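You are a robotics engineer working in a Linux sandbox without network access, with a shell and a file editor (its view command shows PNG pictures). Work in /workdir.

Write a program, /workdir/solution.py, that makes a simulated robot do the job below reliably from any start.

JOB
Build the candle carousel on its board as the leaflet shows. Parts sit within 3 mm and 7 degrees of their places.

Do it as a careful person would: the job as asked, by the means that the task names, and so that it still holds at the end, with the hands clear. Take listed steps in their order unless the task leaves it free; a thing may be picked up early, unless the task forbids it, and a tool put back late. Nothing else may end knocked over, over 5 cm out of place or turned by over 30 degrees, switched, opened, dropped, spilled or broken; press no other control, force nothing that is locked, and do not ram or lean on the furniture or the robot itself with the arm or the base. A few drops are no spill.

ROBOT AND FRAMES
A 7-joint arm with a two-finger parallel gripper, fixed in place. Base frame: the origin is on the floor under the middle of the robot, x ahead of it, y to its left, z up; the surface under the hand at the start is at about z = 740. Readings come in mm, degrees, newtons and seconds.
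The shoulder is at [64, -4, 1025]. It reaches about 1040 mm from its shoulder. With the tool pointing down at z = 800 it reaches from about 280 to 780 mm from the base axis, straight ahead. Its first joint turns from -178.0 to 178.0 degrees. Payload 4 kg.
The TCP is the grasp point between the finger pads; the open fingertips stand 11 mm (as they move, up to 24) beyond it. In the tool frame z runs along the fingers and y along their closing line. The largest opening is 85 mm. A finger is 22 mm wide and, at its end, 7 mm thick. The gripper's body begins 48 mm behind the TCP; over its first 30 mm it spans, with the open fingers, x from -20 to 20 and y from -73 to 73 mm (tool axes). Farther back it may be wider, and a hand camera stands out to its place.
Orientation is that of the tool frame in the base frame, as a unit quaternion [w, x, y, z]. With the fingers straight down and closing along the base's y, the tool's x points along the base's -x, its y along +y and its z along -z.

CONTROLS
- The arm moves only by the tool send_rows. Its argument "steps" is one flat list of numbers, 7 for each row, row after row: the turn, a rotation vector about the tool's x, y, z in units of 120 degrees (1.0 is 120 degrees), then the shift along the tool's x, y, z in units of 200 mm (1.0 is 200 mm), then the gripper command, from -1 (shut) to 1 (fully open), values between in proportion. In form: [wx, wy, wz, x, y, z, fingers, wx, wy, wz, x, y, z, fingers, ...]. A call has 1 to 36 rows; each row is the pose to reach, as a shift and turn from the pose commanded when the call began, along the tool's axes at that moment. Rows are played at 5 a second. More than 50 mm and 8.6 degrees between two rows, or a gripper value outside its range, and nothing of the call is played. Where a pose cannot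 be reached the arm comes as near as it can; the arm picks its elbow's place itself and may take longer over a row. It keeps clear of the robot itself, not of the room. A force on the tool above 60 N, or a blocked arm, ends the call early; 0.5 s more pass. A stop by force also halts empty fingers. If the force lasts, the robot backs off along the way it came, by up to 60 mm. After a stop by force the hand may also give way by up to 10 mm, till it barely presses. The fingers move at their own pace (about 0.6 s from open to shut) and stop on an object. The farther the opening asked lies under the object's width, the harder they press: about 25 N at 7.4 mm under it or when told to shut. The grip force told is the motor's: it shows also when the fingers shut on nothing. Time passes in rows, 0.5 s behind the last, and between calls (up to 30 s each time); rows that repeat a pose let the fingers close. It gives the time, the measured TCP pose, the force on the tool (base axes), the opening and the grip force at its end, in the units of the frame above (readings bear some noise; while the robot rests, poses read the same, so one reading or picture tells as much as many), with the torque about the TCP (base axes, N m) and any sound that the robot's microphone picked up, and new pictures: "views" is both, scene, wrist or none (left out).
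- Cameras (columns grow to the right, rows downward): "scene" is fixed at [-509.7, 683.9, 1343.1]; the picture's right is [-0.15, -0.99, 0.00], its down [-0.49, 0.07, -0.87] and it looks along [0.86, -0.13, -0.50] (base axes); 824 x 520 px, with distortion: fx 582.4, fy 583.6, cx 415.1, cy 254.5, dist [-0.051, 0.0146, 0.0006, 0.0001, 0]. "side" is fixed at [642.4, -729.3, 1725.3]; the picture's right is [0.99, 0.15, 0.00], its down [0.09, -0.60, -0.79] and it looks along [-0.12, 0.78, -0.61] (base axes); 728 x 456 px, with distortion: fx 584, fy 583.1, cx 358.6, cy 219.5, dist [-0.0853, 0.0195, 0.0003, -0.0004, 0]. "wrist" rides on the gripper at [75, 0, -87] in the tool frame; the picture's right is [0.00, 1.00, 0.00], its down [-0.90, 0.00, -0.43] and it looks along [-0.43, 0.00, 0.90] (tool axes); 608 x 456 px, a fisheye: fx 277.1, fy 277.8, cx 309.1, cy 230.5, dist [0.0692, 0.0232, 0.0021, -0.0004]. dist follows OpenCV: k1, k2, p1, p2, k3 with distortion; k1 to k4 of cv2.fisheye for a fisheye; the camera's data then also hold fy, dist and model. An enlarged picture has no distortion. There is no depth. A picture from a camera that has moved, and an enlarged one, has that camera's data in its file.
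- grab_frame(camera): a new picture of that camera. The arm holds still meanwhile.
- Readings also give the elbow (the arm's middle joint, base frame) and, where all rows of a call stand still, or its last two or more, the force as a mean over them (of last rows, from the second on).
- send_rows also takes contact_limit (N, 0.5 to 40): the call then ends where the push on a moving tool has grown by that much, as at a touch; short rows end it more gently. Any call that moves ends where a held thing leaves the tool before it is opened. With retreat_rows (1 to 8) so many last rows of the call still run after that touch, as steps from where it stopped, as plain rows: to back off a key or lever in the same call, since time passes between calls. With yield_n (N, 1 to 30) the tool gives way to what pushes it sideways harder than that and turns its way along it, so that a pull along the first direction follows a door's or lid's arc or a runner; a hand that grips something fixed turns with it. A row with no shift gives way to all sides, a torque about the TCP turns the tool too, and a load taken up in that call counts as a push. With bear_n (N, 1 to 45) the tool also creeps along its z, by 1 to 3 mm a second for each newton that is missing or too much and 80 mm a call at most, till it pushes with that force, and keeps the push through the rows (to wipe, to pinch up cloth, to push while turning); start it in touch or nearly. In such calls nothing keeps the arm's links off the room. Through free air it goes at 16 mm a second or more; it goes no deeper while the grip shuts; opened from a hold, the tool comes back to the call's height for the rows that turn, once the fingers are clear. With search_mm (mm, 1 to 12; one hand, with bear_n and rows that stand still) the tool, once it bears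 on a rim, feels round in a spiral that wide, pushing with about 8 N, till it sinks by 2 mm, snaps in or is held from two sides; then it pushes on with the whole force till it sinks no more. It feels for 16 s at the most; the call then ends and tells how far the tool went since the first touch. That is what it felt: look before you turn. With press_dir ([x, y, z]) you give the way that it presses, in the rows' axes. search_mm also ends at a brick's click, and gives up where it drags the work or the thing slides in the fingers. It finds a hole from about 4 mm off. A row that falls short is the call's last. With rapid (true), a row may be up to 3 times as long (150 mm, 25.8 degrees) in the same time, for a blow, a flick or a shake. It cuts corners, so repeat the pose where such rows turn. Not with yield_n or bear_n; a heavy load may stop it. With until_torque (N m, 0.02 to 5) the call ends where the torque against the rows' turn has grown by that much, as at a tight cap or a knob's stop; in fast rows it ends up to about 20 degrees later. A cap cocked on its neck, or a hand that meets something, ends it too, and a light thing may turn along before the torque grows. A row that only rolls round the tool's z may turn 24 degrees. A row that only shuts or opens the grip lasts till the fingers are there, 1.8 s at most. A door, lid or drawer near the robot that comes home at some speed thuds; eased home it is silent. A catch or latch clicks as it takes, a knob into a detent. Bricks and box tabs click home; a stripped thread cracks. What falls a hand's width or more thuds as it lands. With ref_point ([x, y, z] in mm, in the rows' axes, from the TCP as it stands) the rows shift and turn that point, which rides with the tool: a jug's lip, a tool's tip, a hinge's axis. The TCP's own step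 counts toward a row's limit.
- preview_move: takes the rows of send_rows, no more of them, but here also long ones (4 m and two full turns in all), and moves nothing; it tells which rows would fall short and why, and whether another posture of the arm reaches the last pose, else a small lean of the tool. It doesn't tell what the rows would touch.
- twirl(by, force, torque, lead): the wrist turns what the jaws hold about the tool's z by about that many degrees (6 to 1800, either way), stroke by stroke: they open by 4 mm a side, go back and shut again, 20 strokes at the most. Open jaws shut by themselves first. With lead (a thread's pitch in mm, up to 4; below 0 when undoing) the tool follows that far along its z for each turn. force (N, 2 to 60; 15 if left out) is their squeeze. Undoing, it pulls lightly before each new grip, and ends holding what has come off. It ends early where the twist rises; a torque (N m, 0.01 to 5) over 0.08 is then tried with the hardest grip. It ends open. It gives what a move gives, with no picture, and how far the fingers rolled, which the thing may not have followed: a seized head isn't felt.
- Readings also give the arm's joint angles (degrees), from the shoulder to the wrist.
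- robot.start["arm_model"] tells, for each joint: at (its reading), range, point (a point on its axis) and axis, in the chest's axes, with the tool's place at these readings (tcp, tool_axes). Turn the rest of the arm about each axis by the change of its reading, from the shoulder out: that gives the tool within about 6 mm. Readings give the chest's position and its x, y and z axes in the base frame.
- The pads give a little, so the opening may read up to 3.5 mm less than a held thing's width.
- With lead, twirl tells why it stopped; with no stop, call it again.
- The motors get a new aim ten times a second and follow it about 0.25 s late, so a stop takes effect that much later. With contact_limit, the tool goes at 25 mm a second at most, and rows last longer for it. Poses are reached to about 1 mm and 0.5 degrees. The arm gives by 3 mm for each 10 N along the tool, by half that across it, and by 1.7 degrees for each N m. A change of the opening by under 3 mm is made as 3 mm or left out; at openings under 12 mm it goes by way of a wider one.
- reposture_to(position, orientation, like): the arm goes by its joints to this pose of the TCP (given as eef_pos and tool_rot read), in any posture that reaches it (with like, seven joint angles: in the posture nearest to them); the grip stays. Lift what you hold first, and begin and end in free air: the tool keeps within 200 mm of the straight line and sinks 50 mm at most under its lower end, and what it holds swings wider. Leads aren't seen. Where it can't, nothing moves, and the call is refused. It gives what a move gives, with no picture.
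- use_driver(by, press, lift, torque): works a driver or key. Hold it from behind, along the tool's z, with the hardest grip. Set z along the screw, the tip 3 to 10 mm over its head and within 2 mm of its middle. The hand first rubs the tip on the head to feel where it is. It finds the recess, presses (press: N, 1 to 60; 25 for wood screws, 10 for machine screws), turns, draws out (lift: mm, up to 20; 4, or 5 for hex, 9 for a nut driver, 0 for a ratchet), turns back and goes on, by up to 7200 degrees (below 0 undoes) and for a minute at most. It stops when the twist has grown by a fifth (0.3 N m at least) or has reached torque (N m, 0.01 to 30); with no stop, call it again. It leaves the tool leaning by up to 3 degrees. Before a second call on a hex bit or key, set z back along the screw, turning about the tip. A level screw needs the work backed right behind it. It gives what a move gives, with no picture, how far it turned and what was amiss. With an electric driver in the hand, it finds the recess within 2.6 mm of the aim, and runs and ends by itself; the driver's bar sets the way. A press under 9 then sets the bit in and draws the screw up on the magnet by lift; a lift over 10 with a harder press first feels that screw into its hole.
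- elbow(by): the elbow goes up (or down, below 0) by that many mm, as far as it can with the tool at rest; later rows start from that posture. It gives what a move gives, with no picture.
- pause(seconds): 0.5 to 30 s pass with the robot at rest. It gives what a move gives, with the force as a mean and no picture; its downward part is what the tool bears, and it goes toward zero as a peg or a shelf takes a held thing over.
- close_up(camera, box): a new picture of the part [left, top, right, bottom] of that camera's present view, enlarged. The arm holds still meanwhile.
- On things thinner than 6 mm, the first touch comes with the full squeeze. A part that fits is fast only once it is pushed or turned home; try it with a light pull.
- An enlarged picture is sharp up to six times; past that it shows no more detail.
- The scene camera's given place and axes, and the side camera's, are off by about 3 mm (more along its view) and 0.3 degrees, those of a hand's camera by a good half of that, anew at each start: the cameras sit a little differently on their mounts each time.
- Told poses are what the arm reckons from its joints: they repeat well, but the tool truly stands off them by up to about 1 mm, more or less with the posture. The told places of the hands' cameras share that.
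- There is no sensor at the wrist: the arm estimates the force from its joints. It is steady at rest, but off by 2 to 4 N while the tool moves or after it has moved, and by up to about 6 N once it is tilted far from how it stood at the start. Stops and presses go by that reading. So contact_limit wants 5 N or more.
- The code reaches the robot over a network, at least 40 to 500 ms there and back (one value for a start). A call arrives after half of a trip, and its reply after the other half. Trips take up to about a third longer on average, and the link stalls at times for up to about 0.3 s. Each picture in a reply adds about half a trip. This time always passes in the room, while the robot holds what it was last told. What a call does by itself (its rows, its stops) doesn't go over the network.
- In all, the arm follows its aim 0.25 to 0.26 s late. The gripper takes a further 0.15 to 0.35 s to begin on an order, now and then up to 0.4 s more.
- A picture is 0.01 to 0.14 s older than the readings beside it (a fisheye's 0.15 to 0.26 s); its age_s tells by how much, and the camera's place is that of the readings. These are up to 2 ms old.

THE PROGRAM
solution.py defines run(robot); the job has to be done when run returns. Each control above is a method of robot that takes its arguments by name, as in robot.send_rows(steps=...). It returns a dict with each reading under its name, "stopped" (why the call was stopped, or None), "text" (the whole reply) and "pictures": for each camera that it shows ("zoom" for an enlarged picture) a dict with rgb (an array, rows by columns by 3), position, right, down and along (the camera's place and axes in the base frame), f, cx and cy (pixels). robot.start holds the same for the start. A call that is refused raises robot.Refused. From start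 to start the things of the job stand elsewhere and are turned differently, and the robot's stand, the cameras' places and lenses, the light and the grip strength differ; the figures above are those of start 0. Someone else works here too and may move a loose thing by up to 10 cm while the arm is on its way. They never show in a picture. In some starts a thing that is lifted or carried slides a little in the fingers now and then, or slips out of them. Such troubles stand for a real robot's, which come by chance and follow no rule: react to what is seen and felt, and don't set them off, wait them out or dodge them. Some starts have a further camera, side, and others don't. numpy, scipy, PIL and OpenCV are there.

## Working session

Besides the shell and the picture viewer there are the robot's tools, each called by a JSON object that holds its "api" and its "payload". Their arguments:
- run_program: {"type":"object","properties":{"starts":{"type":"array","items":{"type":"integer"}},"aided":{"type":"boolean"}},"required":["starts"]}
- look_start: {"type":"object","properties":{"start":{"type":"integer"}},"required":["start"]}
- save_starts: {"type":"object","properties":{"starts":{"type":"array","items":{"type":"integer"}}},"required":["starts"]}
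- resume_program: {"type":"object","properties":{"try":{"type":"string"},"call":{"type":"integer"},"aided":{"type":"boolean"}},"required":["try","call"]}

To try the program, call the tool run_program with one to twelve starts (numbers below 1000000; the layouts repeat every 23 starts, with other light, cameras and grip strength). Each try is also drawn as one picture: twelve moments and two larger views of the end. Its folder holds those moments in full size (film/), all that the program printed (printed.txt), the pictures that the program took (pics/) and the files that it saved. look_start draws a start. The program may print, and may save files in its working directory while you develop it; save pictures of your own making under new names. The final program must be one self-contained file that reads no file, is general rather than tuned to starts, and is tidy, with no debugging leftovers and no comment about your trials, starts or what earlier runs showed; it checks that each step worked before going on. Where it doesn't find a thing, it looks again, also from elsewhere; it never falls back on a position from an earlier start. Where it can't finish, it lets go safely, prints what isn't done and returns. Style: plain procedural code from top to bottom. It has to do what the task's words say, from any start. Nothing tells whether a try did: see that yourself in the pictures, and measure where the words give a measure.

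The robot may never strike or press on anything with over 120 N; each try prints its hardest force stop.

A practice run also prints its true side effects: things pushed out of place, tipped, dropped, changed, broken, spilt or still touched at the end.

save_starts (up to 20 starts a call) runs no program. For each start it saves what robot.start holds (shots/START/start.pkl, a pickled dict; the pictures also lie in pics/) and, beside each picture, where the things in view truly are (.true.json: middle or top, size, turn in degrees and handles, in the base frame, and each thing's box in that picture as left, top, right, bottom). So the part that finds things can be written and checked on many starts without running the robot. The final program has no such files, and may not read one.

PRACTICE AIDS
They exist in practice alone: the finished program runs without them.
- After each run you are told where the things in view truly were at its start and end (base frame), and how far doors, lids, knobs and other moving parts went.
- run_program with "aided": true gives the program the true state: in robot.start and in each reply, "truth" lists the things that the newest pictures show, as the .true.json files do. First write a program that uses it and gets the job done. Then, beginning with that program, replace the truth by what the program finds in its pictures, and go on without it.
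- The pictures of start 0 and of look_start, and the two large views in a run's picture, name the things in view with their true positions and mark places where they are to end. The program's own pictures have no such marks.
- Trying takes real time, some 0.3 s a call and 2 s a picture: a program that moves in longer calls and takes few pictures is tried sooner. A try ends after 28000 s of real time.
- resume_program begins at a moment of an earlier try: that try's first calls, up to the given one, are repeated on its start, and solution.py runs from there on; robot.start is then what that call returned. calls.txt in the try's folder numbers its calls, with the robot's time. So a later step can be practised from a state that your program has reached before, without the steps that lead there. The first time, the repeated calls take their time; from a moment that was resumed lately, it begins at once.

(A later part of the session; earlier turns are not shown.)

{"api": "run_program", "payload": {"starts": [23,25,26,27,28,30,31,34,37,39,40,42], "aided": true}}

```text
start 23: the program ran to its end; ended at 1756 s after 651 calls; force stops 0; side effects: none; picture: runs/014_start23/film.png
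truly, at the start (base frame, mm): carousel tealight middle [20.0, 592.0, 755.0], turned 35.0 degrees; carousel tealight middle [119.0, 520.0, 761.0], turned -148.0 degrees; carousel tealight middle [178.0, 492.0, 761.0], turned 131.0 degrees; carousel tealight middle [240.0, 417.0, 761.0], turned -67.0 degrees; carousel post middle [622.0, 396.0, 832.0], turned -45.0 degrees; carousel post middle [668.0, 350.0, 832.0], turned -45.0 degrees; carousel turntable middle [556.0, 130.0, 776.0], turned -70.0 degrees; little tree middle [749.0, 109.0, 751.0], turned 78.0 degrees; little tree middle [692.0, 484.0, 752.0], turned 138.0 degrees; little tree middle [675.0, 265.0, 770.0], turned -5.0 degrees; carousel beam middle [498.0, 251.0, 757.0], turned 45.0 degrees; carousel spindle middle [761.0, 321.0, 757.0], turned -158.0 degrees; carousel hub middle [295.0, 526.0, 778.0], turned 110.0 degrees; carousel vane middle [229.0, 740.0, 754.0], turned -18.0 degrees; carousel vane middle [168.0, 624.0, 763.0], turned 152.0 degrees; carousel vane middle [293.0, 680.0, 768.0], turned 45.0 degrees
truly, at the end (base frame, mm): carousel tealight middle [420.0, 364.0, 773.0], turned -62.0 degrees; carousel tealight middle [350.0, 435.0, 773.0], turned 126.0 degrees; carousel tealight middle [420.0, 505.0, 773.0], turned 149.0 degrees; carousel tealight middle [491.0, 435.0, 773.0], turned -131.0 degrees; carousel post middle [467.0, 388.0, 828.0], turned 43.0 degrees; carousel post middle [373.0, 481.0, 828.0], turned 58.0 degrees; carousel turntable middle [420.0, 435.0, 782.0], turned -44.0 degrees; little tree middle [394.0, 409.0, 814.0], turned 30.0 degrees; little tree middle [450.0, 427.0, 813.0], turned -143.0 degrees; little tree middle [412.0, 465.0, 813.0], turned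 -172.0 degrees; carousel beam middle [421.0, 408.0, 809.0], turned 134.0 degrees; carousel spindle middle [761.0, 321.0, 757.0], turned -158.0 degrees; carousel hub middle [295.0, 526.0, 778.0], turned 110.0 degrees; carousel vane middle [229.0, 740.0, 754.0], turned -18.0 degrees; carousel vane middle [168.0, 624.0, 763.0], turned 152.0 degrees; carousel vane middle [293.0, 680.0, 768.0], turned 45.0 degrees
At 451 s: the tree has slipped out of the fingers.
At 624 s: the tree has slipped out of the fingers.
At 709 s: the tree has slipped out of the fingers.
At 939 s: the beam has slipped out of the fingers.
At 1018 s: the beam is not where it was seen.
At 1041 s: the beam is not where it was seen.
At 1109 s: the beam is not where it was seen.
At 1193 s: the beam is not where it was seen.
At 1268 s: the beam is not where it was seen.
At 1348 s: the beam is not where it was seen.
At 1374 s: the beam is not where it was seen.
At 1442 s: the beam is not where it was seen.
At 1452 s: the beam is not where it was seen.
At 1530 s: the beam is not where it was seen.
At 1604 s: the beam is not where it was seen.
At 1633 s: the beam is not where it was seen.
At 1660 s: the beam is not where it was seen.
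At 1740 s: the beam is not where it was seen.
At 1749 s: the beam is not where it was seen.
Not done: beam, spindle, hub, vane, vane, vane, vane, vane, vane

start 25: the program ran to its end; ended at 1340 s after 583 calls; force stops 0; side effects: carousel spindle on the floor; picture: runs/014_start25/film.png
truly, at the start (base frame, mm): carousel tealight middle [280.0, 483.0, 756.0], turned 61.0 degrees; carousel tealight middle [635.0, 423.0, 755.0], turned 9.0 degrees; carousel tealight middle [309.0, 274.0, 761.0], turned 105.0 degrees; carousel tealight middle [307.0, 154.0, 761.0], turned -88.0 degrees; carousel post middle [570.0, -60.0, 832.0], turned -90.0 degrees; carousel post middle [570.0, -125.0, 832.0], turned -90.0 degrees; carousel turntable middle [431.0, -248.0, 776.0], turned -89.0 degrees; little tree middle [649.0, -210.0, 777.0], turned 118.0 degrees; little tree middle [338.0, -331.0, 751.0], turned -156.0 degrees; little tree middle [308.0, -197.0, 789.0], turned 86.0 degrees; carousel beam middle [343.0, -78.0, 757.0], turned -170.0 degrees; carousel spindle middle [522.0, -234.0, 769.0], turned 62.0 degrees; carousel hub middle [406.0, 266.0, 778.0], turned -153.0 degrees; carousel vane middle [538.0, 465.0, 768.0], turned 0.0 degrees; carousel vane middle [538.0, 419.0, 768.0], turned 0.0 degrees; carousel vane middle [433.0, 467.0, 755.0], turned 80.0 degrees
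truly, at the end (base frame, mm): carousel tealight middle [405.0, 60.0, 773.0], turned -47.0 degrees; carousel tealight middle [405.0, 159.0, 773.0], turned -125.0 degrees; carousel tealight middle [505.0, 159.0, 773.0], turned 149.0 degrees; carousel tealight middle [505.0, 60.0, 773.0], turned -100.0 degrees; carousel post middle [455.0, 44.0, 828.0], turned -82.0 degrees; carousel post middle [455.0, 176.0, 828.0], turned -72.0 degrees; carousel turntable middle [455.0, 110.0, 782.0], turned 29.0 degrees; little tree middle [425.0, 110.0, 813.0], turned 144.0 degrees; little tree middle [470.0, 82.0, 813.0], turned -91.0 degrees; little tree middle [471.0, 136.0, 813.0], turned 153.0 degrees; carousel beam middle [455.0, 109.0, 890.0], turned -90.0 degrees; carousel spindle middle [10.0, -244.0, 47.0], turned -107.0 degrees; carousel hub middle [406.0, 266.0, 778.0], turned -152.0 degrees; carousel vane middle [538.0, 465.0, 768.0], turned 0.0 degrees; carousel vane middle [538.0, 419.0, 768.0], turned 0.0 degrees; carousel vane middle [433.0, 467.0, 755.0], turned 80.0 degrees
At 140 s: the tealight has slipped out of the fingers.
At 188 s: the tealight has slipped out of the fingers.
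At 237 s: the tealight has slipped out of the fingers.
At 610 s: the post has slipped out of the fingers.
At 675 s: the post has slipped out of the fingers.
At 829 s: the spindle has slipped out of the fingers.
At 914 s: the spindle has slipped out of the fingers.
At 1004 s: the spindle has slipped out of the fingers.
At 1263 s: the spindle is not where it was seen.
Not done: spindle, hub, vane, vane, vane, vane, vane, vane

start 26: the program ran to its end; ended at 701 s after 269 calls; force stops 0; side effects: none; picture: runs/014_start26/film.png
truly, at the start (base frame, mm): carousel tealight middle [357.0, 313.0, 761.0], turned 90.0 degrees; carousel tealight middle [279.0, 317.0, 756.0], turned -36.0 degrees; carousel tealight middle [280.0, 126.0, 757.0], turned 145.0 degrees; carousel tealight middle [279.0, -13.0, 756.0], turned -80.0 degrees; carousel post middle [570.0, -210.0, 832.0], turned -94.0 degrees; carousel post middle [570.0, -275.0, 832.0], turned -90.0 degrees; carousel turntable middle [367.0, -401.0, 776.0], turned 165.0 degrees; little tree middle [522.0, -407.0, 789.0], turned -99.0 degrees; little tree middle [535.0, -303.0, 773.0], turned 68.0 degrees; little tree middle [509.0, -281.0, 769.0], turned -28.0 degrees; carousel beam middle [363.0, -243.0, 757.0], turned 24.0 degrees; carousel spindle middle [585.0, -237.0, 784.0], turned -79.0 degrees; carousel hub middle [425.0, 160.0, 778.0], turned -90.0 degrees; carousel vane middle [538.0, 315.0, 768.0], turned 0.0 degrees; carousel vane middle [538.0, 269.0, 768.0], turned 0.0 degrees; carousel vane middle [430.0, 267.0, 763.0], turned 93.0 degrees
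truly, at the end (base frame, mm): carousel tealight middle [504.0, 11.0, 773.0], turned 38.0 degrees; carousel tealight middle [404.0, 11.0, 773.0], turned 176.0 degrees; carousel tealight middle [504.0, -90.0, 773.0], turned 125.0 degrees; carousel tealight middle [407.0, 147.0, 787.0], turned -53.0 degrees; carousel post middle [570.0, -210.0, 832.0], turned -94.0 degrees; carousel post middle [570.0, -275.0, 832.0], turned -90.0 degrees; carousel turntable middle [367.0, -401.0, 776.0], turned 165.0 degrees; little tree middle [522.0, -407.0, 789.0], turned -99.0 degrees; little tree middle [535.0, -303.0, 773.0], turned 68.0 degrees; little tree middle [509.0, -281.0, 769.0], turned -28.0 degrees; carousel beam middle [363.0, -243.0, 757.0], turned 24.0 degrees; carousel spindle middle [585.0, -237.0, 784.0], turned -79.0 degrees; carousel hub middle [425.0, 160.0, 778.0], turned -90.0 degrees; carousel vane middle [538.0, 315.0, 768.0], turned 0.0 degrees; carousel vane middle [538.0, 269.0, 768.0], turned 0.0 degrees; carousel vane middle [430.0, 267.0, 763.0], turned 93.0 degrees
At 182 s: the tealight has slipped out of the fingers.
At 291 s: the tealight has slipped out of the fingers.
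At 338 s: the tealight is not where it was seen.
Not done: tealight, turntable, tree, tree, tree, post, post, beam, spindle, hub, vane, vane, vane, vane, vane, vane

start 27: the program ran to its end; ended at 962 s after 432 calls; force stops 0; side effects: none; picture: runs/014_start27/film.png
truly, at the start (base frame, mm): carousel tealight middle [136.0, 476.0, 758.0], turned -94.0 degrees; carousel tealight middle [91.0, 537.0, 761.0], turned -47.0 degrees; carousel tealight middle [268.0, 341.0, 757.0], turned -53.0 degrees; carousel tealight middle [338.0, 331.0, 761.0], turned -35.0 degrees; carousel post middle [657.0, 361.0, 832.0], turned -45.0 degrees; carousel post middle [703.0, 315.0, 832.0], turned -45.0 degrees; carousel turntable middle [612.0, 79.0, 776.0], turned 88.0 degrees; little tree middle [775.0, 64.0, 752.0], turned -142.0 degrees; little tree middle [530.0, 139.0, 789.0], turned -44.0 degrees; little tree middle [637.0, 209.0, 789.0], turned 133.0 degrees; carousel beam middle [485.0, 202.0, 757.0], turned -160.0 degrees; carousel spindle middle [809.0, 269.0, 757.0], turned -168.0 degrees; carousel hub middle [330.0, 483.0, 778.0], turned 77.0 degrees; carousel vane middle [216.0, 569.0, 763.0], turned -107.0 degrees; carousel vane middle [296.0, 677.0, 768.0], turned 45.0 degrees; carousel vane middle [328.0, 644.0, 768.0], turned 45.0 degrees
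truly, at the end (base frame, mm): carousel tealight middle [385.0, 399.0, 773.0], turned -161.0 degrees; carousel tealight middle [456.0, 329.0, 773.0], turned -139.0 degrees; carousel tealight middle [456.0, 470.0, 773.0], turned 36.0 degrees; carousel tealight middle [527.0, 400.0, 773.0], turned -86.0 degrees; carousel post middle [503.0, 353.0, 828.0], turned 165.0 degrees; carousel post middle [409.0, 446.0, 828.0], turned -107.0 degrees; carousel turntable middle [456.0, 400.0, 782.0], turned -163.0 degrees; little tree middle [486.0, 393.0, 813.0], turned 19.0 degrees; little tree middle [435.0, 377.0, 813.0], turned -16.0 degrees; little tree middle [447.0, 429.0, 813.0], turned -160.0 degrees; carousel beam middle [456.0, 400.0, 890.0], turned 135.0 degrees; carousel spindle middle [809.0, 269.0, 757.0], turned -168.0 degrees; carousel hub middle [330.0, 483.0, 778.0], turned 77.0 degrees; carousel vane middle [216.0, 569.0, 763.0], turned -107.0 degrees; carousel vane middle [296.0, 677.0, 768.0], turned 45.0 degrees; carousel vane middle [328.0, 644.0, 768.0], turned 45.0 degrees
At 523 s: the post has slipped out of the fingers.
At 624 s: the beam has slipped out of the fingers.
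At 706 s: the beam has slipped out of the fingers.
At 780 s: the beam is not where it was seen.
At 803 s: the beam is not where it was seen.
Not done: beam, spindle, hub, vane, vane, vane, vane, vane, vane

start 28: the program ran to its end; ended at 1746 s after 688 calls; force stops 0; side effects: none; picture: runs/014_start28/film.png
truly, at the start (base frame, mm): carousel tealight middle [385.0, 264.0, 761.0], turned -62.0 degrees; carousel tealight middle [277.0, 326.0, 755.0], turned -117.0 degrees; carousel tealight middle [319.0, -15.0, 761.0], turned -33.0 degrees; carousel tealight middle [352.0, 169.0, 761.0], turned -145.0 degrees; carousel post middle [570.0, -210.0, 832.0], turned -90.0 degrees; carousel post middle [570.0, -275.0, 832.0], turned -90.0 degrees; carousel turntable middle [354.0, -309.0, 776.0], turned 138.0 degrees; little tree middle [515.0, -367.0, 789.0], turned 155.0 degrees; little tree middle [613.0, -207.0, 789.0], turned 16.0 degrees; little tree middle [434.0, -312.0, 768.0], turned 111.0 degrees; carousel beam middle [380.0, -225.0, 757.0], turned 0.0 degrees; carousel spindle middle [461.0, -411.0, 764.0], turned 94.0 degrees; carousel hub middle [429.0, 187.0, 778.0], turned -169.0 degrees; carousel vane middle [538.0, 315.0, 768.0], turned 0.0 degrees; carousel vane middle [538.0, 269.0, 768.0], turned 0.0 degrees; carousel vane middle [538.0, 223.0, 768.0], turned 0.0 degrees
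truly, at the end (base frame, mm): carousel tealight middle [405.0, 10.0, 773.0], turned -147.0 degrees; carousel tealight middle [405.0, -90.0, 773.0], turned -71.0 degrees; carousel tealight middle [505.0, -89.0, 773.0], turned -11.0 degrees; carousel tealight middle [505.0, 10.0, 773.0], turned -127.0 degrees; carousel post middle [455.0, -106.0, 828.0], turned -88.0 degrees; carousel post middle [455.0, 26.0, 828.0], turned -64.0 degrees; carousel turntable middle [455.0, -40.0, 782.0], turned 151.0 degrees; little tree middle [424.0, -40.0, 813.0], turned -61.0 degrees; little tree middle [470.0, -13.0, 813.0], turned 74.0 degrees; little tree middle [471.0, -67.0, 813.0], turned -129.0 degrees; carousel beam middle [455.0, -40.0, 890.0], turned -90.0 degrees; carousel spindle middle [455.0, -40.0, 875.0], turned 27.0 degrees; carousel hub middle [454.0, -40.0, 962.0], turned 150.0 degrees; carousel vane middle [394.0, -74.0, 951.0], turned -150.0 degrees; carousel vane middle [395.0, -5.0, 951.0], turned 149.0 degrees; carousel vane middle [514.0, -75.0, 952.0], turned -30.0 degrees
At 275 s: the tealight has slipped out of the fingers.
At 522 s: the tree has slipped out of the fingers.
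At 801 s: the spindle has slipped out of the fingers.
At 1153 s: the vane has slipped out of the fingers.
At 1268 s: no room to lay the vane down.
At 1338 s: the vane has slipped out of the fingers.
The carousel is built.

start 30: the program ran to its end; ended at 1380 s after 576 calls; force stops 0; side effects: carousel hub on the floor; picture: runs/014_start30/film.png
truly, at the start (base frame, mm): carousel tealight middle [147.0, 522.0, 761.0], turned -146.0 degrees; carousel tealight middle [217.0, 477.0, 761.0], turned 172.0 degrees; carousel tealight middle [341.0, 401.0, 761.0], turned 48.0 degrees; carousel tealight middle [268.0, 267.0, 756.0], turned -137.0 degrees; carousel post middle [657.0, 290.0, 832.0], turned -45.0 degrees; carousel post middle [703.0, 244.0, 832.0], turned -45.0 degrees; carousel turntable middle [642.0, 17.0, 776.0], turned 105.0 degrees; little tree middle [844.0, 273.0, 752.0], turned -61.0 degrees; little tree middle [800.0, 169.0, 789.0], turned 55.0 degrees; little tree middle [542.0, 207.0, 789.0], turned 47.0 degrees; carousel beam middle [534.0, 145.0, 757.0], turned 45.0 degrees; carousel spindle middle [589.0, 267.0, 769.0], turned -169.0 degrees; carousel hub middle [250.0, 392.0, 778.0], turned 146.0 degrees; carousel vane middle [263.0, 639.0, 768.0], turned 45.0 degrees; carousel vane middle [296.0, 606.0, 768.0], turned 45.0 degrees; carousel vane middle [328.0, 574.0, 768.0], turned 45.0 degrees
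truly, at the end (base frame, mm): carousel tealight middle [456.0, 258.0, 773.0], turned 169.0 degrees; carousel tealight middle [455.0, 400.0, 773.0], turned -170.0 degrees; carousel tealight middle [527.0, 330.0, 773.0], turned 76.0 degrees; carousel tealight middle [385.0, 330.0, 773.0], turned 161.0 degrees; carousel post middle [503.0, 283.0, 828.0], turned -37.0 degrees; carousel post middle [409.0, 376.0, 828.0], turned 109.0 degrees; carousel turntable middle [456.0, 329.0, 782.0], turned -165.0 degrees; little tree middle [486.0, 321.0, 813.0], turned 87.0 degrees; little tree middle [435.0, 307.0, 813.0], turned -123.0 degrees; little tree middle [448.0, 359.0, 813.0], turned 107.0 degrees; carousel beam middle [456.0, 329.0, 890.0], turned -45.0 degrees; carousel spindle middle [456.0, 329.0, 875.0], turned 100.0 degrees; carousel hub middle [1394.0, -339.0, 31.0], turned -25.0 degrees; carousel vane middle [263.0, 639.0, 768.0], turned 45.0 degrees; carousel vane middle [296.0, 606.0, 768.0], turned 45.0 degrees; carousel vane middle [328.0, 574.0, 768.0], turned 45.0 degrees
At 157 s: the tealight sits badly in the fingers.
At 503 s: the tree has slipped out of the fingers.
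At 660 s: the post has slipped out of the fingers.
At 829 s: the spindle has slipped out of the fingers.
At 914 s: the spindle has slipped out of the fingers.
At 1052 s: the hub has slipped out of the fingers.
At 1138 s: the hub has slipped out of the fingers.
Not done: hub, vane, vane, vane, vane, vane, vane

start 31: the program ran to its end; ended at 1160 s after 581 calls; force stops 0; side effects: carousel light0 is still touched; carousel light1 is still touched; picture: runs/014_start31/film.png
truly, at the start (base frame, mm): carousel tealight middle [153.0, 582.0, 761.0], turned 165.0 degrees; carousel tealight middle [69.0, 587.0, 761.0], turned 140.0 degrees; carousel tealight middle [114.0, 421.0, 756.0], turned -30.0 degrees; carousel tealight middle [214.0, 352.0, 761.0], turned -53.0 degrees; carousel post middle [587.0, 361.0, 832.0], turned -45.0 degrees; carousel post middle [633.0, 315.0, 832.0], turned -45.0 degrees; carousel turntable middle [589.0, 112.0, 776.0], turned 103.0 degrees; little tree middle [657.0, 389.0, 777.0], turned 71.0 degrees; little tree middle [515.0, 255.0, 789.0], turned -98.0 degrees; little tree middle [598.0, 294.0, 789.0], turned -31.0 degrees; carousel beam middle [393.0, 201.0, 757.0], turned -37.0 degrees; carousel spindle middle [738.0, 357.0, 757.0], turned 90.0 degrees; carousel hub middle [256.0, 470.0, 778.0], turned -133.0 degrees; carousel vane middle [-9.0, 539.0, 746.0], turned -76.0 degrees; carousel vane middle [225.0, 677.0, 768.0], turned 45.0 degrees; carousel vane middle [258.0, 644.0, 768.0], turned 45.0 degrees
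truly, at the end (base frame, mm): carousel tealight middle [328.0, 378.0, 1104.0], turned -62.0 degrees; carousel tealight middle [327.0, 377.0, 1122.0], turned -121.0 degrees; carousel tealight middle [385.0, 470.0, 773.0], turned -48.0 degrees; carousel tealight middle [457.0, 399.0, 773.0], turned 0.0 degrees; carousel post middle [587.0, 361.0, 832.0], turned -45.0 degrees; carousel post middle [633.0, 315.0, 832.0], turned -45.0 degrees; carousel turntable middle [589.0, 112.0, 776.0], turned 103.0 degrees; little tree middle [657.0, 389.0, 777.0], turned 71.0 degrees; little tree middle [515.0, 255.0, 789.0], turned -98.0 degrees; little tree middle [598.0, 294.0, 789.0], turned -31.0 degrees; carousel beam middle [393.0, 201.0, 757.0], turned -37.0 degrees; carousel spindle middle [738.0, 357.0, 757.0], turned 90.0 degrees; carousel hub middle [256.0, 470.0, 778.0], turned -133.0 degrees; carousel vane middle [-9.0, 539.0, 746.0], turned -76.0 degrees; carousel vane middle [225.0, 677.0, 768.0], turned 45.0 degrees; carousel vane middle [258.0, 644.0, 768.0], turned 45.0 degrees
At 117 s: the tealight has slipped out of the fingers.
At 194 s: the tealight has slipped out of the fingers.
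At 294 s: the tealight has slipped out of the fingers.
At 405 s: no room to set the tealight in as it is held.
At 405 s: no place to lay the tealight down.
At 405 s: no place to lay the tealight down.
At 452 s: the tealight has slipped out of the fingers.
At 527 s: no room to set the tealight in as it is held.
At 586 s: no room to set the tealight in as it is held.
At 636 s: no room to set the tealight in as it is held.
At 675 s: the tealight has slipped out of the fingers.
At 729 s: the tealight has slipped out of the fingers.
At 806 s: no room to set the tealight in as it is held.
At 806 s: no place to lay the tealight down.
At 806 s: no place to lay the tealight down.
At 860 s: no room to set the tealight in as it is held.
At 918 s: the tealight does not sit right.
At 978 s: the tealight is not where it was seen.
At 1092 s: no room to set the tealight in as it is held.
At 1092 s: no place to lay the tealight down.
At 1092 s: no place to lay the tealight down.
At 1156 s: no room to set the tealight in as it is held.
Not done: tealight, tealight, turntable, tree, tree, tree, post, post, beam, spindle, hub, vane, vane, vane, vane, vane, vane

start 34: the program ran to its end; ended at 1676 s after 593 calls; force stops 0; side effects: carousel disc on the floor; carousel tree1 on the floor; carousel tree2 on the floor; carousel beam on the floor; carousel spindle on the floor; carousel hub on the floor; picture: runs/014_start34/film.png
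truly, at the start (base frame, mm): carousel tealight middle [65.0, 601.0, 761.0], turned 123.0 degrees; carousel tealight middle [139.0, 537.0, 761.0], turned 156.0 degrees; carousel tealight middle [281.0, 351.0, 761.0], turned -49.0 degrees; carousel tealight middle [199.0, 470.0, 761.0], turned -156.0 degrees; carousel post middle [622.0, 396.0, 832.0], turned -45.0 degrees; carousel post middle [668.0, 350.0, 832.0], turned -45.0 degrees; carousel turntable middle [549.0, 105.0, 776.0], turned 23.0 degrees; little tree middle [678.0, 299.0, 789.0], turned 139.0 degrees; little tree middle [721.0, 487.0, 751.0], turned 166.0 degrees; little tree middle [740.0, 375.0, 777.0], turned -73.0 degrees; carousel beam middle [465.0, 256.0, 757.0], turned -150.0 degrees; carousel spindle middle [604.0, 223.0, 764.0], turned -151.0 degrees; carousel hub middle [258.0, 555.0, 778.0], turned -45.0 degrees; carousel vane middle [254.0, 773.0, 762.0], turned 83.0 degrees; carousel vane middle [143.0, 662.0, 755.0], turned 146.0 degrees; carousel vane middle [293.0, 679.0, 768.0], turned 45.0 degrees
truly, at the end (base frame, mm): carousel tealight middle [415.0, 373.0, 776.0], turned 135.0 degrees; carousel tealight middle [337.0, 345.0, 764.0], turned -34.0 degrees; carousel tealight middle [480.0, 448.0, 777.0], turned -54.0 degrees; carousel tealight middle [406.0, 514.0, 786.0], turned -140.0 degrees; carousel post middle [446.0, 207.0, 760.0], turned -66.0 degrees; carousel post middle [191.0, 494.0, 760.0], turned 137.0 degrees; carousel turntable middle [72.0, 346.0, 23.0], turned 65.0 degrees; little tree middle [296.0, 492.0, 764.0], turned -176.0 degrees; little tree middle [342.0, 464.0, 12.0], turned 13.0 degrees; little tree middle [111.0, 242.0, 12.0], turned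 161.0 degrees; carousel beam middle [16.0, 555.0, 15.0], turned 12.0 degrees; carousel spindle middle [21.0, 529.0, 12.0], turned 13.0 degrees; carousel hub middle [93.0, 264.0, 17.0], turned 123.0 degrees; carousel vane middle [254.0, 773.0, 762.0], turned 83.0 degrees; carousel vane middle [143.0, 663.0, 755.0], turned 145.0 degrees; carousel vane middle [293.0, 679.0, 768.0], turned 45.0 degrees
At 359 s: the tree has slipped out of the fingers.
At 589 s: the post has slipped out of the fingers.
At 811 s: the spindle has slipped out of the fingers.
At 892 s: the spindle has slipped out of the fingers.
At 1053 s: the hub has slipped out of the fingers.
At 1147 s: the hub has slipped out of the fingers.
At 1264 s: the hand was stopped on its way.
At 1326 s: the spindle is not where it was seen.
At 1347 s: the spindle is not where it was seen.
At 1484 s: the spindle is not where it was seen.
At 1566 s: the spindle is not where it was seen.
At 1587 s: the spindle is not where it was seen.
Not done: spindle, hub, vane, vane, vane, vane, vane, vane

start 37: the program ran to its end; ended at 827 s after 398 calls; force stops 0; side effects: none; picture: runs/014_start37/film.png
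truly, at the start (base frame, mm): carousel tealight middle [327.0, 365.0, 756.0], turned 63.0 degrees; carousel tealight middle [344.0, 429.0, 761.0], turned -67.0 degrees; carousel tealight middle [380.0, 274.0, 761.0], turned -87.0 degrees; carousel tealight middle [357.0, 194.0, 761.0], turned 95.0 degrees; carousel post middle [620.0, -110.0, 832.0], turned -90.0 degrees; carousel post middle [620.0, -175.0, 832.0], turned -90.0 degrees; carousel turntable middle [371.0, -244.0, 776.0], turned -145.0 degrees; little tree middle [555.0, -86.0, 789.0], turned 57.0 degrees; little tree middle [510.0, -304.0, 789.0], turned -174.0 degrees; little tree middle [737.0, -258.0, 751.0], turned 86.0 degrees; carousel beam middle [430.0, -125.0, 757.0], turned 0.0 degrees; carousel spindle middle [570.0, -250.0, 764.0], turned 1.0 degrees; carousel hub middle [479.0, 213.0, 778.0], turned -30.0 degrees; carousel vane middle [588.0, 415.0, 768.0], turned 0.0 degrees; carousel vane middle [588.0, 369.0, 768.0], turned 0.0 degrees; carousel vane middle [466.0, 384.0, 763.0], turned -62.0 degrees
truly, at the end (base frame, mm): carousel tealight middle [455.0, 110.0, 773.0], turned -120.0 degrees; carousel tealight middle [455.0, 10.0, 773.0], turned -127.0 degrees; carousel tealight middle [556.0, 110.0, 773.0], turned -81.0 degrees; carousel tealight middle [556.0, 10.0, 773.0], turned 128.0 degrees; carousel post middle [620.0, -110.0, 832.0], turned -90.0 degrees; carousel post middle [620.0, -175.0, 832.0], turned -90.0 degrees; carousel turntable middle [503.0, 15.0, 793.0], turned -97.0 degrees; little tree middle [555.0, -86.0, 789.0], turned 57.0 degrees; little tree middle [510.0, -304.0, 789.0], turned -174.0 degrees; little tree middle [737.0, -258.0, 751.0], turned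 86.0 degrees; carousel beam middle [430.0, -125.0, 757.0], turned 0.0 degrees; carousel spindle middle [570.0, -250.0, 764.0], turned 1.0 degrees; carousel hub middle [479.0, 213.0, 778.0], turned -30.0 degrees; carousel vane middle [588.0, 415.0, 768.0], turned 0.0 degrees; carousel vane middle [588.0, 369.0, 768.0], turned 0.0 degrees; carousel vane middle [466.0, 384.0, 763.0], turned -62.0 degrees
At 116 s: the tealight has slipped out of the fingers.
At 158 s: the tealight has slipped out of the fingers.
At 303 s: the tealight has slipped out of the fingers.
At 397 s: the turntable has slipped out of the fingers.
At 450 s: the fingers missed the turntable.
At 478 s: the fingers missed the turntable.
At 498 s: the fingers missed the turntable.
At 529 s: the fingers missed the turntable.
At 560 s: the fingers missed the turntable.
At 584 s: the fingers missed the turntable.
At 612 s: the fingers missed the turntable.
At 633 s: the fingers missed the turntable.
At 658 s: the fingers missed the turntable.
At 682 s: the fingers missed the turntable.
At 710 s: the fingers missed the turntable.
At 740 s: the fingers missed the turntable.
At 769 s: the fingers missed the turntable.
At 796 s: the fingers missed the turntable.
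At 822 s: the fingers missed the turntable.
Not done: turntable, tree, tree, tree, post, post, beam, spindle, hub, vane, vane, vane, vane, vane, vane

start 39: the program ran to its end; ended at 1291 s after 546 calls; force stops 0; side effects: none; picture: runs/014_start39/film.png
truly, at the start (base frame, mm): carousel tealight middle [315.0, 288.0, 761.0], turned 10.0 degrees; carousel tealight middle [295.0, 374.0, 761.0], turned -18.0 degrees; carousel tealight middle [314.0, 47.0, 761.0], turned -169.0 degrees; carousel tealight middle [291.0, 170.0, 761.0], turned -16.0 degrees; carousel post middle [570.0, -160.0, 832.0], turned -90.0 degrees; carousel post middle [570.0, -225.0, 832.0], turned -90.0 degrees; carousel turntable middle [315.0, -357.0, 775.0], turned -163.0 degrees; little tree middle [699.0, -162.0, 752.0], turned -84.0 degrees; little tree middle [315.0, -257.0, 789.0], turned 61.0 degrees; little tree middle [616.0, -137.0, 789.0], turned 44.0 degrees; carousel beam middle [380.0, -175.0, 757.0], turned 0.0 degrees; carousel spindle middle [449.0, -350.0, 757.0], turned 23.0 degrees; carousel hub middle [425.0, 210.0, 778.0], turned -90.0 degrees; carousel vane middle [538.0, 365.0, 768.0], turned 0.0 degrees; carousel vane middle [538.0, 319.0, 768.0], turned 0.0 degrees; carousel vane middle [415.0, 381.0, 753.0], turned 90.0 degrees
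truly, at the end (base frame, mm): carousel tealight middle [405.0, 60.0, 773.0], turned -88.0 degrees; carousel tealight middle [405.0, -40.0, 773.0], turned -126.0 degrees; carousel tealight middle [505.0, -40.0, 773.0], turned -166.0 degrees; carousel tealight middle [505.0, 60.0, 773.0], turned -62.0 degrees; carousel post middle [455.0, -56.0, 828.0], turned -84.0 degrees; carousel post middle [455.0, 76.0, 828.0], turned -70.0 degrees; carousel turntable middle [455.0, 10.0, 782.0], turned -87.0 degrees; little tree middle [472.0, -16.0, 813.0], turned -6.0 degrees; little tree middle [424.0, 8.0, 813.0], turned 110.0 degrees; little tree middle [469.0, 37.0, 813.0], turned 114.0 degrees; carousel beam middle [455.0, 10.0, 890.0], turned 90.0 degrees; carousel spindle middle [451.0, -349.0, 757.0], turned 24.0 degrees; carousel hub middle [425.0, 210.0, 778.0], turned -90.0 degrees; carousel vane middle [538.0, 365.0, 768.0], turned 0.0 degrees; carousel vane middle [538.0, 319.0, 768.0], turned 0.0 degrees; carousel vane middle [415.0, 382.0, 753.0], turned 90.0 degrees
At 295 s: the turntable has slipped out of the fingers.
At 393 s: the tree has slipped out of the fingers.
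At 508 s: the tree has slipped out of the fingers.
At 579 s: the tree has slipped out of the fingers.
At 688 s: the tree has slipped out of the fingers.
At 883 s: the post has slipped out of the fingers.
At 1010 s: the beam has slipped out of the fingers.
Not done: beam, spindle, hub, vane, vane, vane, vane, vane, vane

start 40: the program ran to its end; ended at 2362 s after 1002 calls; force stops 0; side effects: carousel vane5 on the floor; picture: runs/014_start40/film.png
truly, at the start (base frame, mm): carousel tealight middle [28.0, 588.0, 761.0], turned 1.0 degrees; carousel tealight middle [131.0, 578.0, 761.0], turned 162.0 degrees; carousel tealight middle [196.0, 548.0, 761.0], turned -100.0 degrees; carousel tealight middle [162.0, 407.0, 761.0], turned -51.0 degrees; carousel post middle [551.0, 396.0, 832.0], turned -45.0 degrees; carousel post middle [597.0, 350.0, 832.0], turned -45.0 degrees; carousel turntable middle [562.0, 206.0, 776.0], turned 151.0 degrees; little tree middle [457.0, 103.0, 789.0], turned 5.0 degrees; little tree middle [721.0, 407.0, 752.0], turned -55.0 degrees; little tree middle [383.0, 201.0, 789.0], turned 35.0 degrees; carousel beam middle [365.0, 256.0, 757.0], turned 37.0 degrees; carousel spindle middle [471.0, 244.0, 769.0], turned -38.0 degrees; carousel hub middle [226.0, 305.0, 774.0], turned -37.0 degrees; carousel vane middle [157.0, 745.0, 768.0], turned 45.0 degrees; carousel vane middle [190.0, 712.0, 768.0], turned 45.0 degrees; carousel vane middle [222.0, 680.0, 768.0], turned 45.0 degrees
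truly, at the end (base frame, mm): carousel tealight middle [349.0, 363.0, 773.0], turned -12.0 degrees; carousel tealight middle [279.0, 435.0, 773.0], turned 169.0 degrees; carousel tealight middle [351.0, 506.0, 773.0], turned -86.0 degrees; carousel tealight middle [421.0, 434.0, 773.0], turned -39.0 degrees; carousel post middle [397.0, 388.0, 828.0], turned -46.0 degrees; carousel post middle [304.0, 482.0, 828.0], turned -19.0 degrees; carousel turntable middle [350.0, 435.0, 782.0], turned -165.0 degrees; little tree middle [329.0, 413.0, 813.0], turned 52.0 degrees; little tree middle [380.0, 427.0, 813.0], turned -68.0 degrees; little tree middle [342.0, 465.0, 813.0], turned 102.0 degrees; carousel beam middle [351.0, 436.0, 891.0], turned -45.0 degrees; carousel spindle middle [351.0, 437.0, 875.0], turned -132.0 degrees; carousel hub middle [353.0, 439.0, 962.0], turned -165.0 degrees; carousel vane middle [370.0, 505.0, 950.0], turned 75.0 degrees; carousel vane middle [286.0, 421.0, 953.0], turned -165.0 degrees; carousel vane middle [419.0, 456.0, 950.0], turned 15.0 degrees
At 294 s: the tree has slipped out of the fingers.
At 430 s: the tree has slipped out of the fingers.
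At 489 s: the tree has slipped out of the fingers.
At 549 s: the tree has slipped out of the fingers.
At 768 s: the beam has slipped out of the fingers.
At 839 s: the beam has slipped out of the fingers.
At 958 s: the spindle has slipped out of the fingers.
At 1094 s: the hub has slipped out of the fingers.
At 1216 s: the fingers missed the hub.
At 1227 s: the hub is not where it was seen.
At 1295 s: the hub has slipped out of the fingers.
At 1369 s: the hub has slipped out of the fingers.
At 1448 s: the hub has slipped out of the fingers.
At 1506 s: the hub is not where it was seen.
At 1528 s: the hub is not where it was seen.
At 1587 s: the hub sits badly in the fingers.
At 1612 s: the hub is not where it was seen.
At 1693 s: the vane has slipped out of the fingers.
At 1793 s: no clear way for the hand.
At 1848 s: the vane has slipped out of the fingers.
At 2243 s: the vane is not where it was seen.
At 2348 s: the vane is not where it was seen.
Not done: vane

start 42: the program ran to its end; ended at 1035 s after 446 calls; force stops 0; side effects: carousel light0 is still touched; picture: runs/014_start42/film.png
truly, at the start (base frame, mm): carousel tealight middle [127.0, 475.0, 755.0], turned -108.0 degrees; carousel tealight middle [175.0, 516.0, 761.0], turned -31.0 degrees; carousel tealight middle [221.0, 458.0, 761.0], turned 164.0 degrees; carousel tealight middle [277.0, 392.0, 761.0], turned 66.0 degrees; carousel post middle [657.0, 361.0, 832.0], turned -45.0 degrees; carousel post middle [703.0, 315.0, 832.0], turned -45.0 degrees; carousel turntable middle [590.0, 164.0, 776.0], turned 64.0 degrees; little tree middle [816.0, 310.0, 777.0], turned -6.0 degrees; little tree middle [740.0, 192.0, 789.0], turned 85.0 degrees; little tree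 middle [784.0, 318.0, 757.0], turned 139.0 degrees; carousel beam middle [533.0, 216.0, 757.0], turned 45.0 degrees; carousel spindle middle [614.0, 302.0, 767.0], turned -9.0 degrees; carousel hub middle [293.0, 520.0, 778.0], turned -45.0 degrees; carousel vane middle [263.0, 709.0, 768.0], turned 45.0 degrees; carousel vane middle [332.0, 647.0, 763.0], turned 169.0 degrees; carousel vane middle [168.0, 588.0, 763.0], turned -128.0 degrees
truly, at the end (base frame, mm): carousel tealight middle [467.0, 339.0, 1113.0], turned -84.0 degrees; carousel tealight middle [209.0, 508.0, 761.0], turned 20.0 degrees; carousel tealight middle [239.0, 439.0, 761.0], turned 108.0 degrees; carousel tealight middle [525.0, 399.0, 773.0], turned -36.0 degrees; carousel post middle [658.0, 361.0, 832.0], turned -45.0 degrees; carousel post middle [704.0, 315.0, 832.0], turned -45.0 degrees; carousel turntable middle [590.0, 164.0, 776.0], turned 64.0 degrees; little tree middle [816.0, 310.0, 777.0], turned -6.0 degrees; little tree middle [740.0, 192.0, 789.0], turned 85.0 degrees; little tree middle [784.0, 318.0, 757.0], turned 139.0 degrees; carousel beam middle [534.0, 216.0, 757.0], turned 45.0 degrees; carousel spindle middle [615.0, 302.0, 767.0], turned -9.0 degrees; carousel hub middle [293.0, 520.0, 778.0], turned -45.0 degrees; carousel vane middle [263.0, 709.0, 768.0], turned 45.0 degrees; carousel vane middle [332.0, 647.0, 763.0], turned 169.0 degrees; carousel vane middle [168.0, 588.0, 763.0], turned -128.0 degrees
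At 124 s: the tealight has slipped out of the fingers.
At 228 s: no room to set the tealight in as it is held.
At 228 s: no place to lay the tealight down.
At 228 s: no place to lay the tealight down.
At 291 s: no room to set the tealight in as it is held.
At 291 s: no place to lay the tealight down.
At 291 s: no place to lay the tealight down.
At 349 s: no room to set the tealight in as it is held.
At 458 s: no room to set the tealight in as it is held.
At 458 s: no place to lay the tealight down.
At 458 s: no place to lay the tealight down.
At 514 s: the tealight does not sit right.
At 610 s: the tealight does not sit right.
At 732 s: the tealight sits badly in the fingers.
At 799 s: no room to set the tealight in as it is held.
At 799 s: no place to lay the tealight down.
At 799 s: no place to lay the tealight down.
At 849 s: the tealight sits badly in the fingers.
At 877 s: the tealight is not where it was seen.
At 897 s: the tealight is not where it was seen.
At 925 s: the tealight is not where it was seen.
At 1029 s: the tealight sits badly in the fingers.
Not done: tealight, tealight, tealight, tealight, turntable, tree, tree, tree, post, post, beam, spindle, hub, vane, vane, vane, vane, vane, vane
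```

```bash
cd /workdir
sed -i 's#/turn share|scanned/ {next}#/turn share|scanned|lookout|^ peg/ {next}#' dev/lg2; dev/lg2 014_start34 | grep -B26 -A3 "hand was stopped" | cut -c1-170; grep -B14 -A2 "TROUBLE the hand was stopped" runs/014_start34/log.txt | cut -c1-250
```

```text
insert spindle (0.0, 0.0) height -0.46 force [-1.2, 1.5, 2.8] side [0.72 -0.06]
=== seat hub go 1 t 1020.0 cpu 148.85
inspect hub [-199.36 -30.06 9.31] tilt 0.13 score 0.96 0.97 moved 1.93 #149
plan hub 0.54 (0.35, 0.02, 0.17) spare 10.0 tilts 0.13 0.04 tcp in part [-0. -0. 45.]
held hub score 0.9 (0.0,) tip moved [0.53 -0.32 0.87] [-0.18 0.52 -0.05] #151
DROP hub [-83. -20. 194.] tilt 0.15 t 1048.3
TROUBLE the hub has slipped out of the fingers #152
seated turntable share 0.93 painted 0.58 off [-0.1 -0.44 -0.39] tilt 0.14 yaw 0.94 #166
=== seat hub go 2 t 1084.0 cpu 170.17
inspect hub [-192.47 -154.62 9.3 ] tilt 0.1 score 0.96 0.98 moved 0.9 #171
plan hub 0.56 (0.35, 0.04, 0.17) spare 10.0 tilts 0.1 0.04 tcp in part [-0. -0. 45.]
held hub score 0.91 (0.0,) tip moved [0.4 -0.42 0.86] [0.04 0.38 0.28] #173
held hub score 0.92 (0.0,) tip moved [0.08 -0.02 -0.07] [0. -0.07 0.08] #175
DROP hub [0. 0. 224.] tilt 0.33 t 1138.1
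TROUBLE the hub has slipped out of the fingers #176 #177
built base share 0.66 moved [0.05 0.82 0.22] [0. -0. -0.06] yaw -0.12 at [-0.18 -0. 0.45] tilt 0.03 #178
built turntable share 0.69 moved [-0.07 -0.69 -0.14] [-0.24 -0.2 -0.33] yaw 29.14 at [0.57 -0.84 -10.35] tilt 0.44 #179
seated spindle share 0.35 painted 0.18 off [0.35 -0.94 -0.38] tilt 0.5 yaw -0.03 #180
seated spindle share 0.41 painted 0.17 off [0.62 -0.67 0.18] tilt 2.47 yaw 0.37 #181
seated spindle share 0.35 painted 0.14 off [0.5 -0.63 -0.04] tilt 0.6 yaw 0.43 #182
seated spindle share 0.37 painted 0.16 off [0.38 -0.67 -0.46] tilt 0.77 yaw 0.26 #183
built turntable share 0.67 moved [0.01 -0.05 -0.06] [-0.18 0.02 -0.15] yaw 28.98 at [0.62 -0.88 -10.41] tilt 0.56 #187
built turntable share 0.67 moved [0.02 -0.01 -0.03] [-0.06 0.01 0.13] yaw 29.11 at [0.63 -0.87 -10.44] tilt 0.6 #189
built turntable share 0.67 moved [-0. -0. -0.02] [-0.02 0.01 0.21] yaw 29.33 at [0.63 -0.87 -10.46] tilt 0.61 #191
built turntable share 0.66 moved [0.01 -0. -0. ] [-0.02 -0. -0.22] yaw 29.11 at [0.64 -0.86 -10.47] tilt 0.63 #193
seated tealight share 0.7 painted 0.87 off [1.19 0.11 -1.25] tilt 2.4 yaw -0.24 #198
TROUBLE the hand was stopped on its way
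=== seat spindle go 4 t 1264.4 cpu 201.14 #199
=== seat spindle go 8 t 1302.4 cpu 218.98
inspect spindle [494.17 80.52 3.34] tilt 103.37 score 0.22 0.25 moved 23.56 #200 #201
seated tealight share 0.94 painted 0.9 off [ 0.6  -0.24 -0.46] tilt 4.1 yaw 0.29
   kept 195 seated
seated tealight share 0.88 painted 0.93 off [ 0.36 -0.    0.26] tilt 1.71 yaw -0.1
   kept 196 seated
seated tealight share 0.83 painted 0.86 off [ 0.71  0.24 -0.56] tilt 1.05 yaw 0.33
   kept 197 seated
seated tealight share 0.7 painted 0.87 off [ 1.19  0.11 -1.25] tilt 2.4 yaw -0.24
   kept 198 seated
travel [ 359.43  481.39 1020.29] [371.18 475.84 963.71] 963.71 [ 70.69  40.27   0.    69.33  27.34  75.52 100.33]
reading 1259.4 [371.58 476.06 963.3 ] [-0.7, 1.7, -1.7] 40.0 0.0 [69.6, 40.2, -2.2, 69.6, 28.8, 75.7, 99.3] None []
   aim error [ 0.4  0.2 -0.4] 0.08 7 {'views': 'wrist'}
travel [371.18 475.84 963.71] [486.06 374.29 952.32] 977.32 [ 32.28  47.74   0.    54.1  -16.43  89.66  68.31]
reading 1264.4 [482.08 380.36 973.4 ] [-5.9, 3.8, 30.2] 42.4 10.3 [31.9, 47.3, -0.3, 51.7, -18.1, 92.7, 67.9] None []
   aim error [-4.   6.1 21.1] 1.93 19 {'views': 'wrist'}
TROUBLE the hand was stopped on its way
=== seat spindle go 4 t 1264.4 cpu 201.14
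travel [482.08 380.36 973.4 ] [635.89  77.98 985.76] 973.4 [ 4.05 36.39  0.   66.72 -6.94 72.51 57.79]
```

```bash
cd /workdir && python dev/show.py 014_start34 181 182 183 198 c=4 f=0.75
```

```text
(no output)
```

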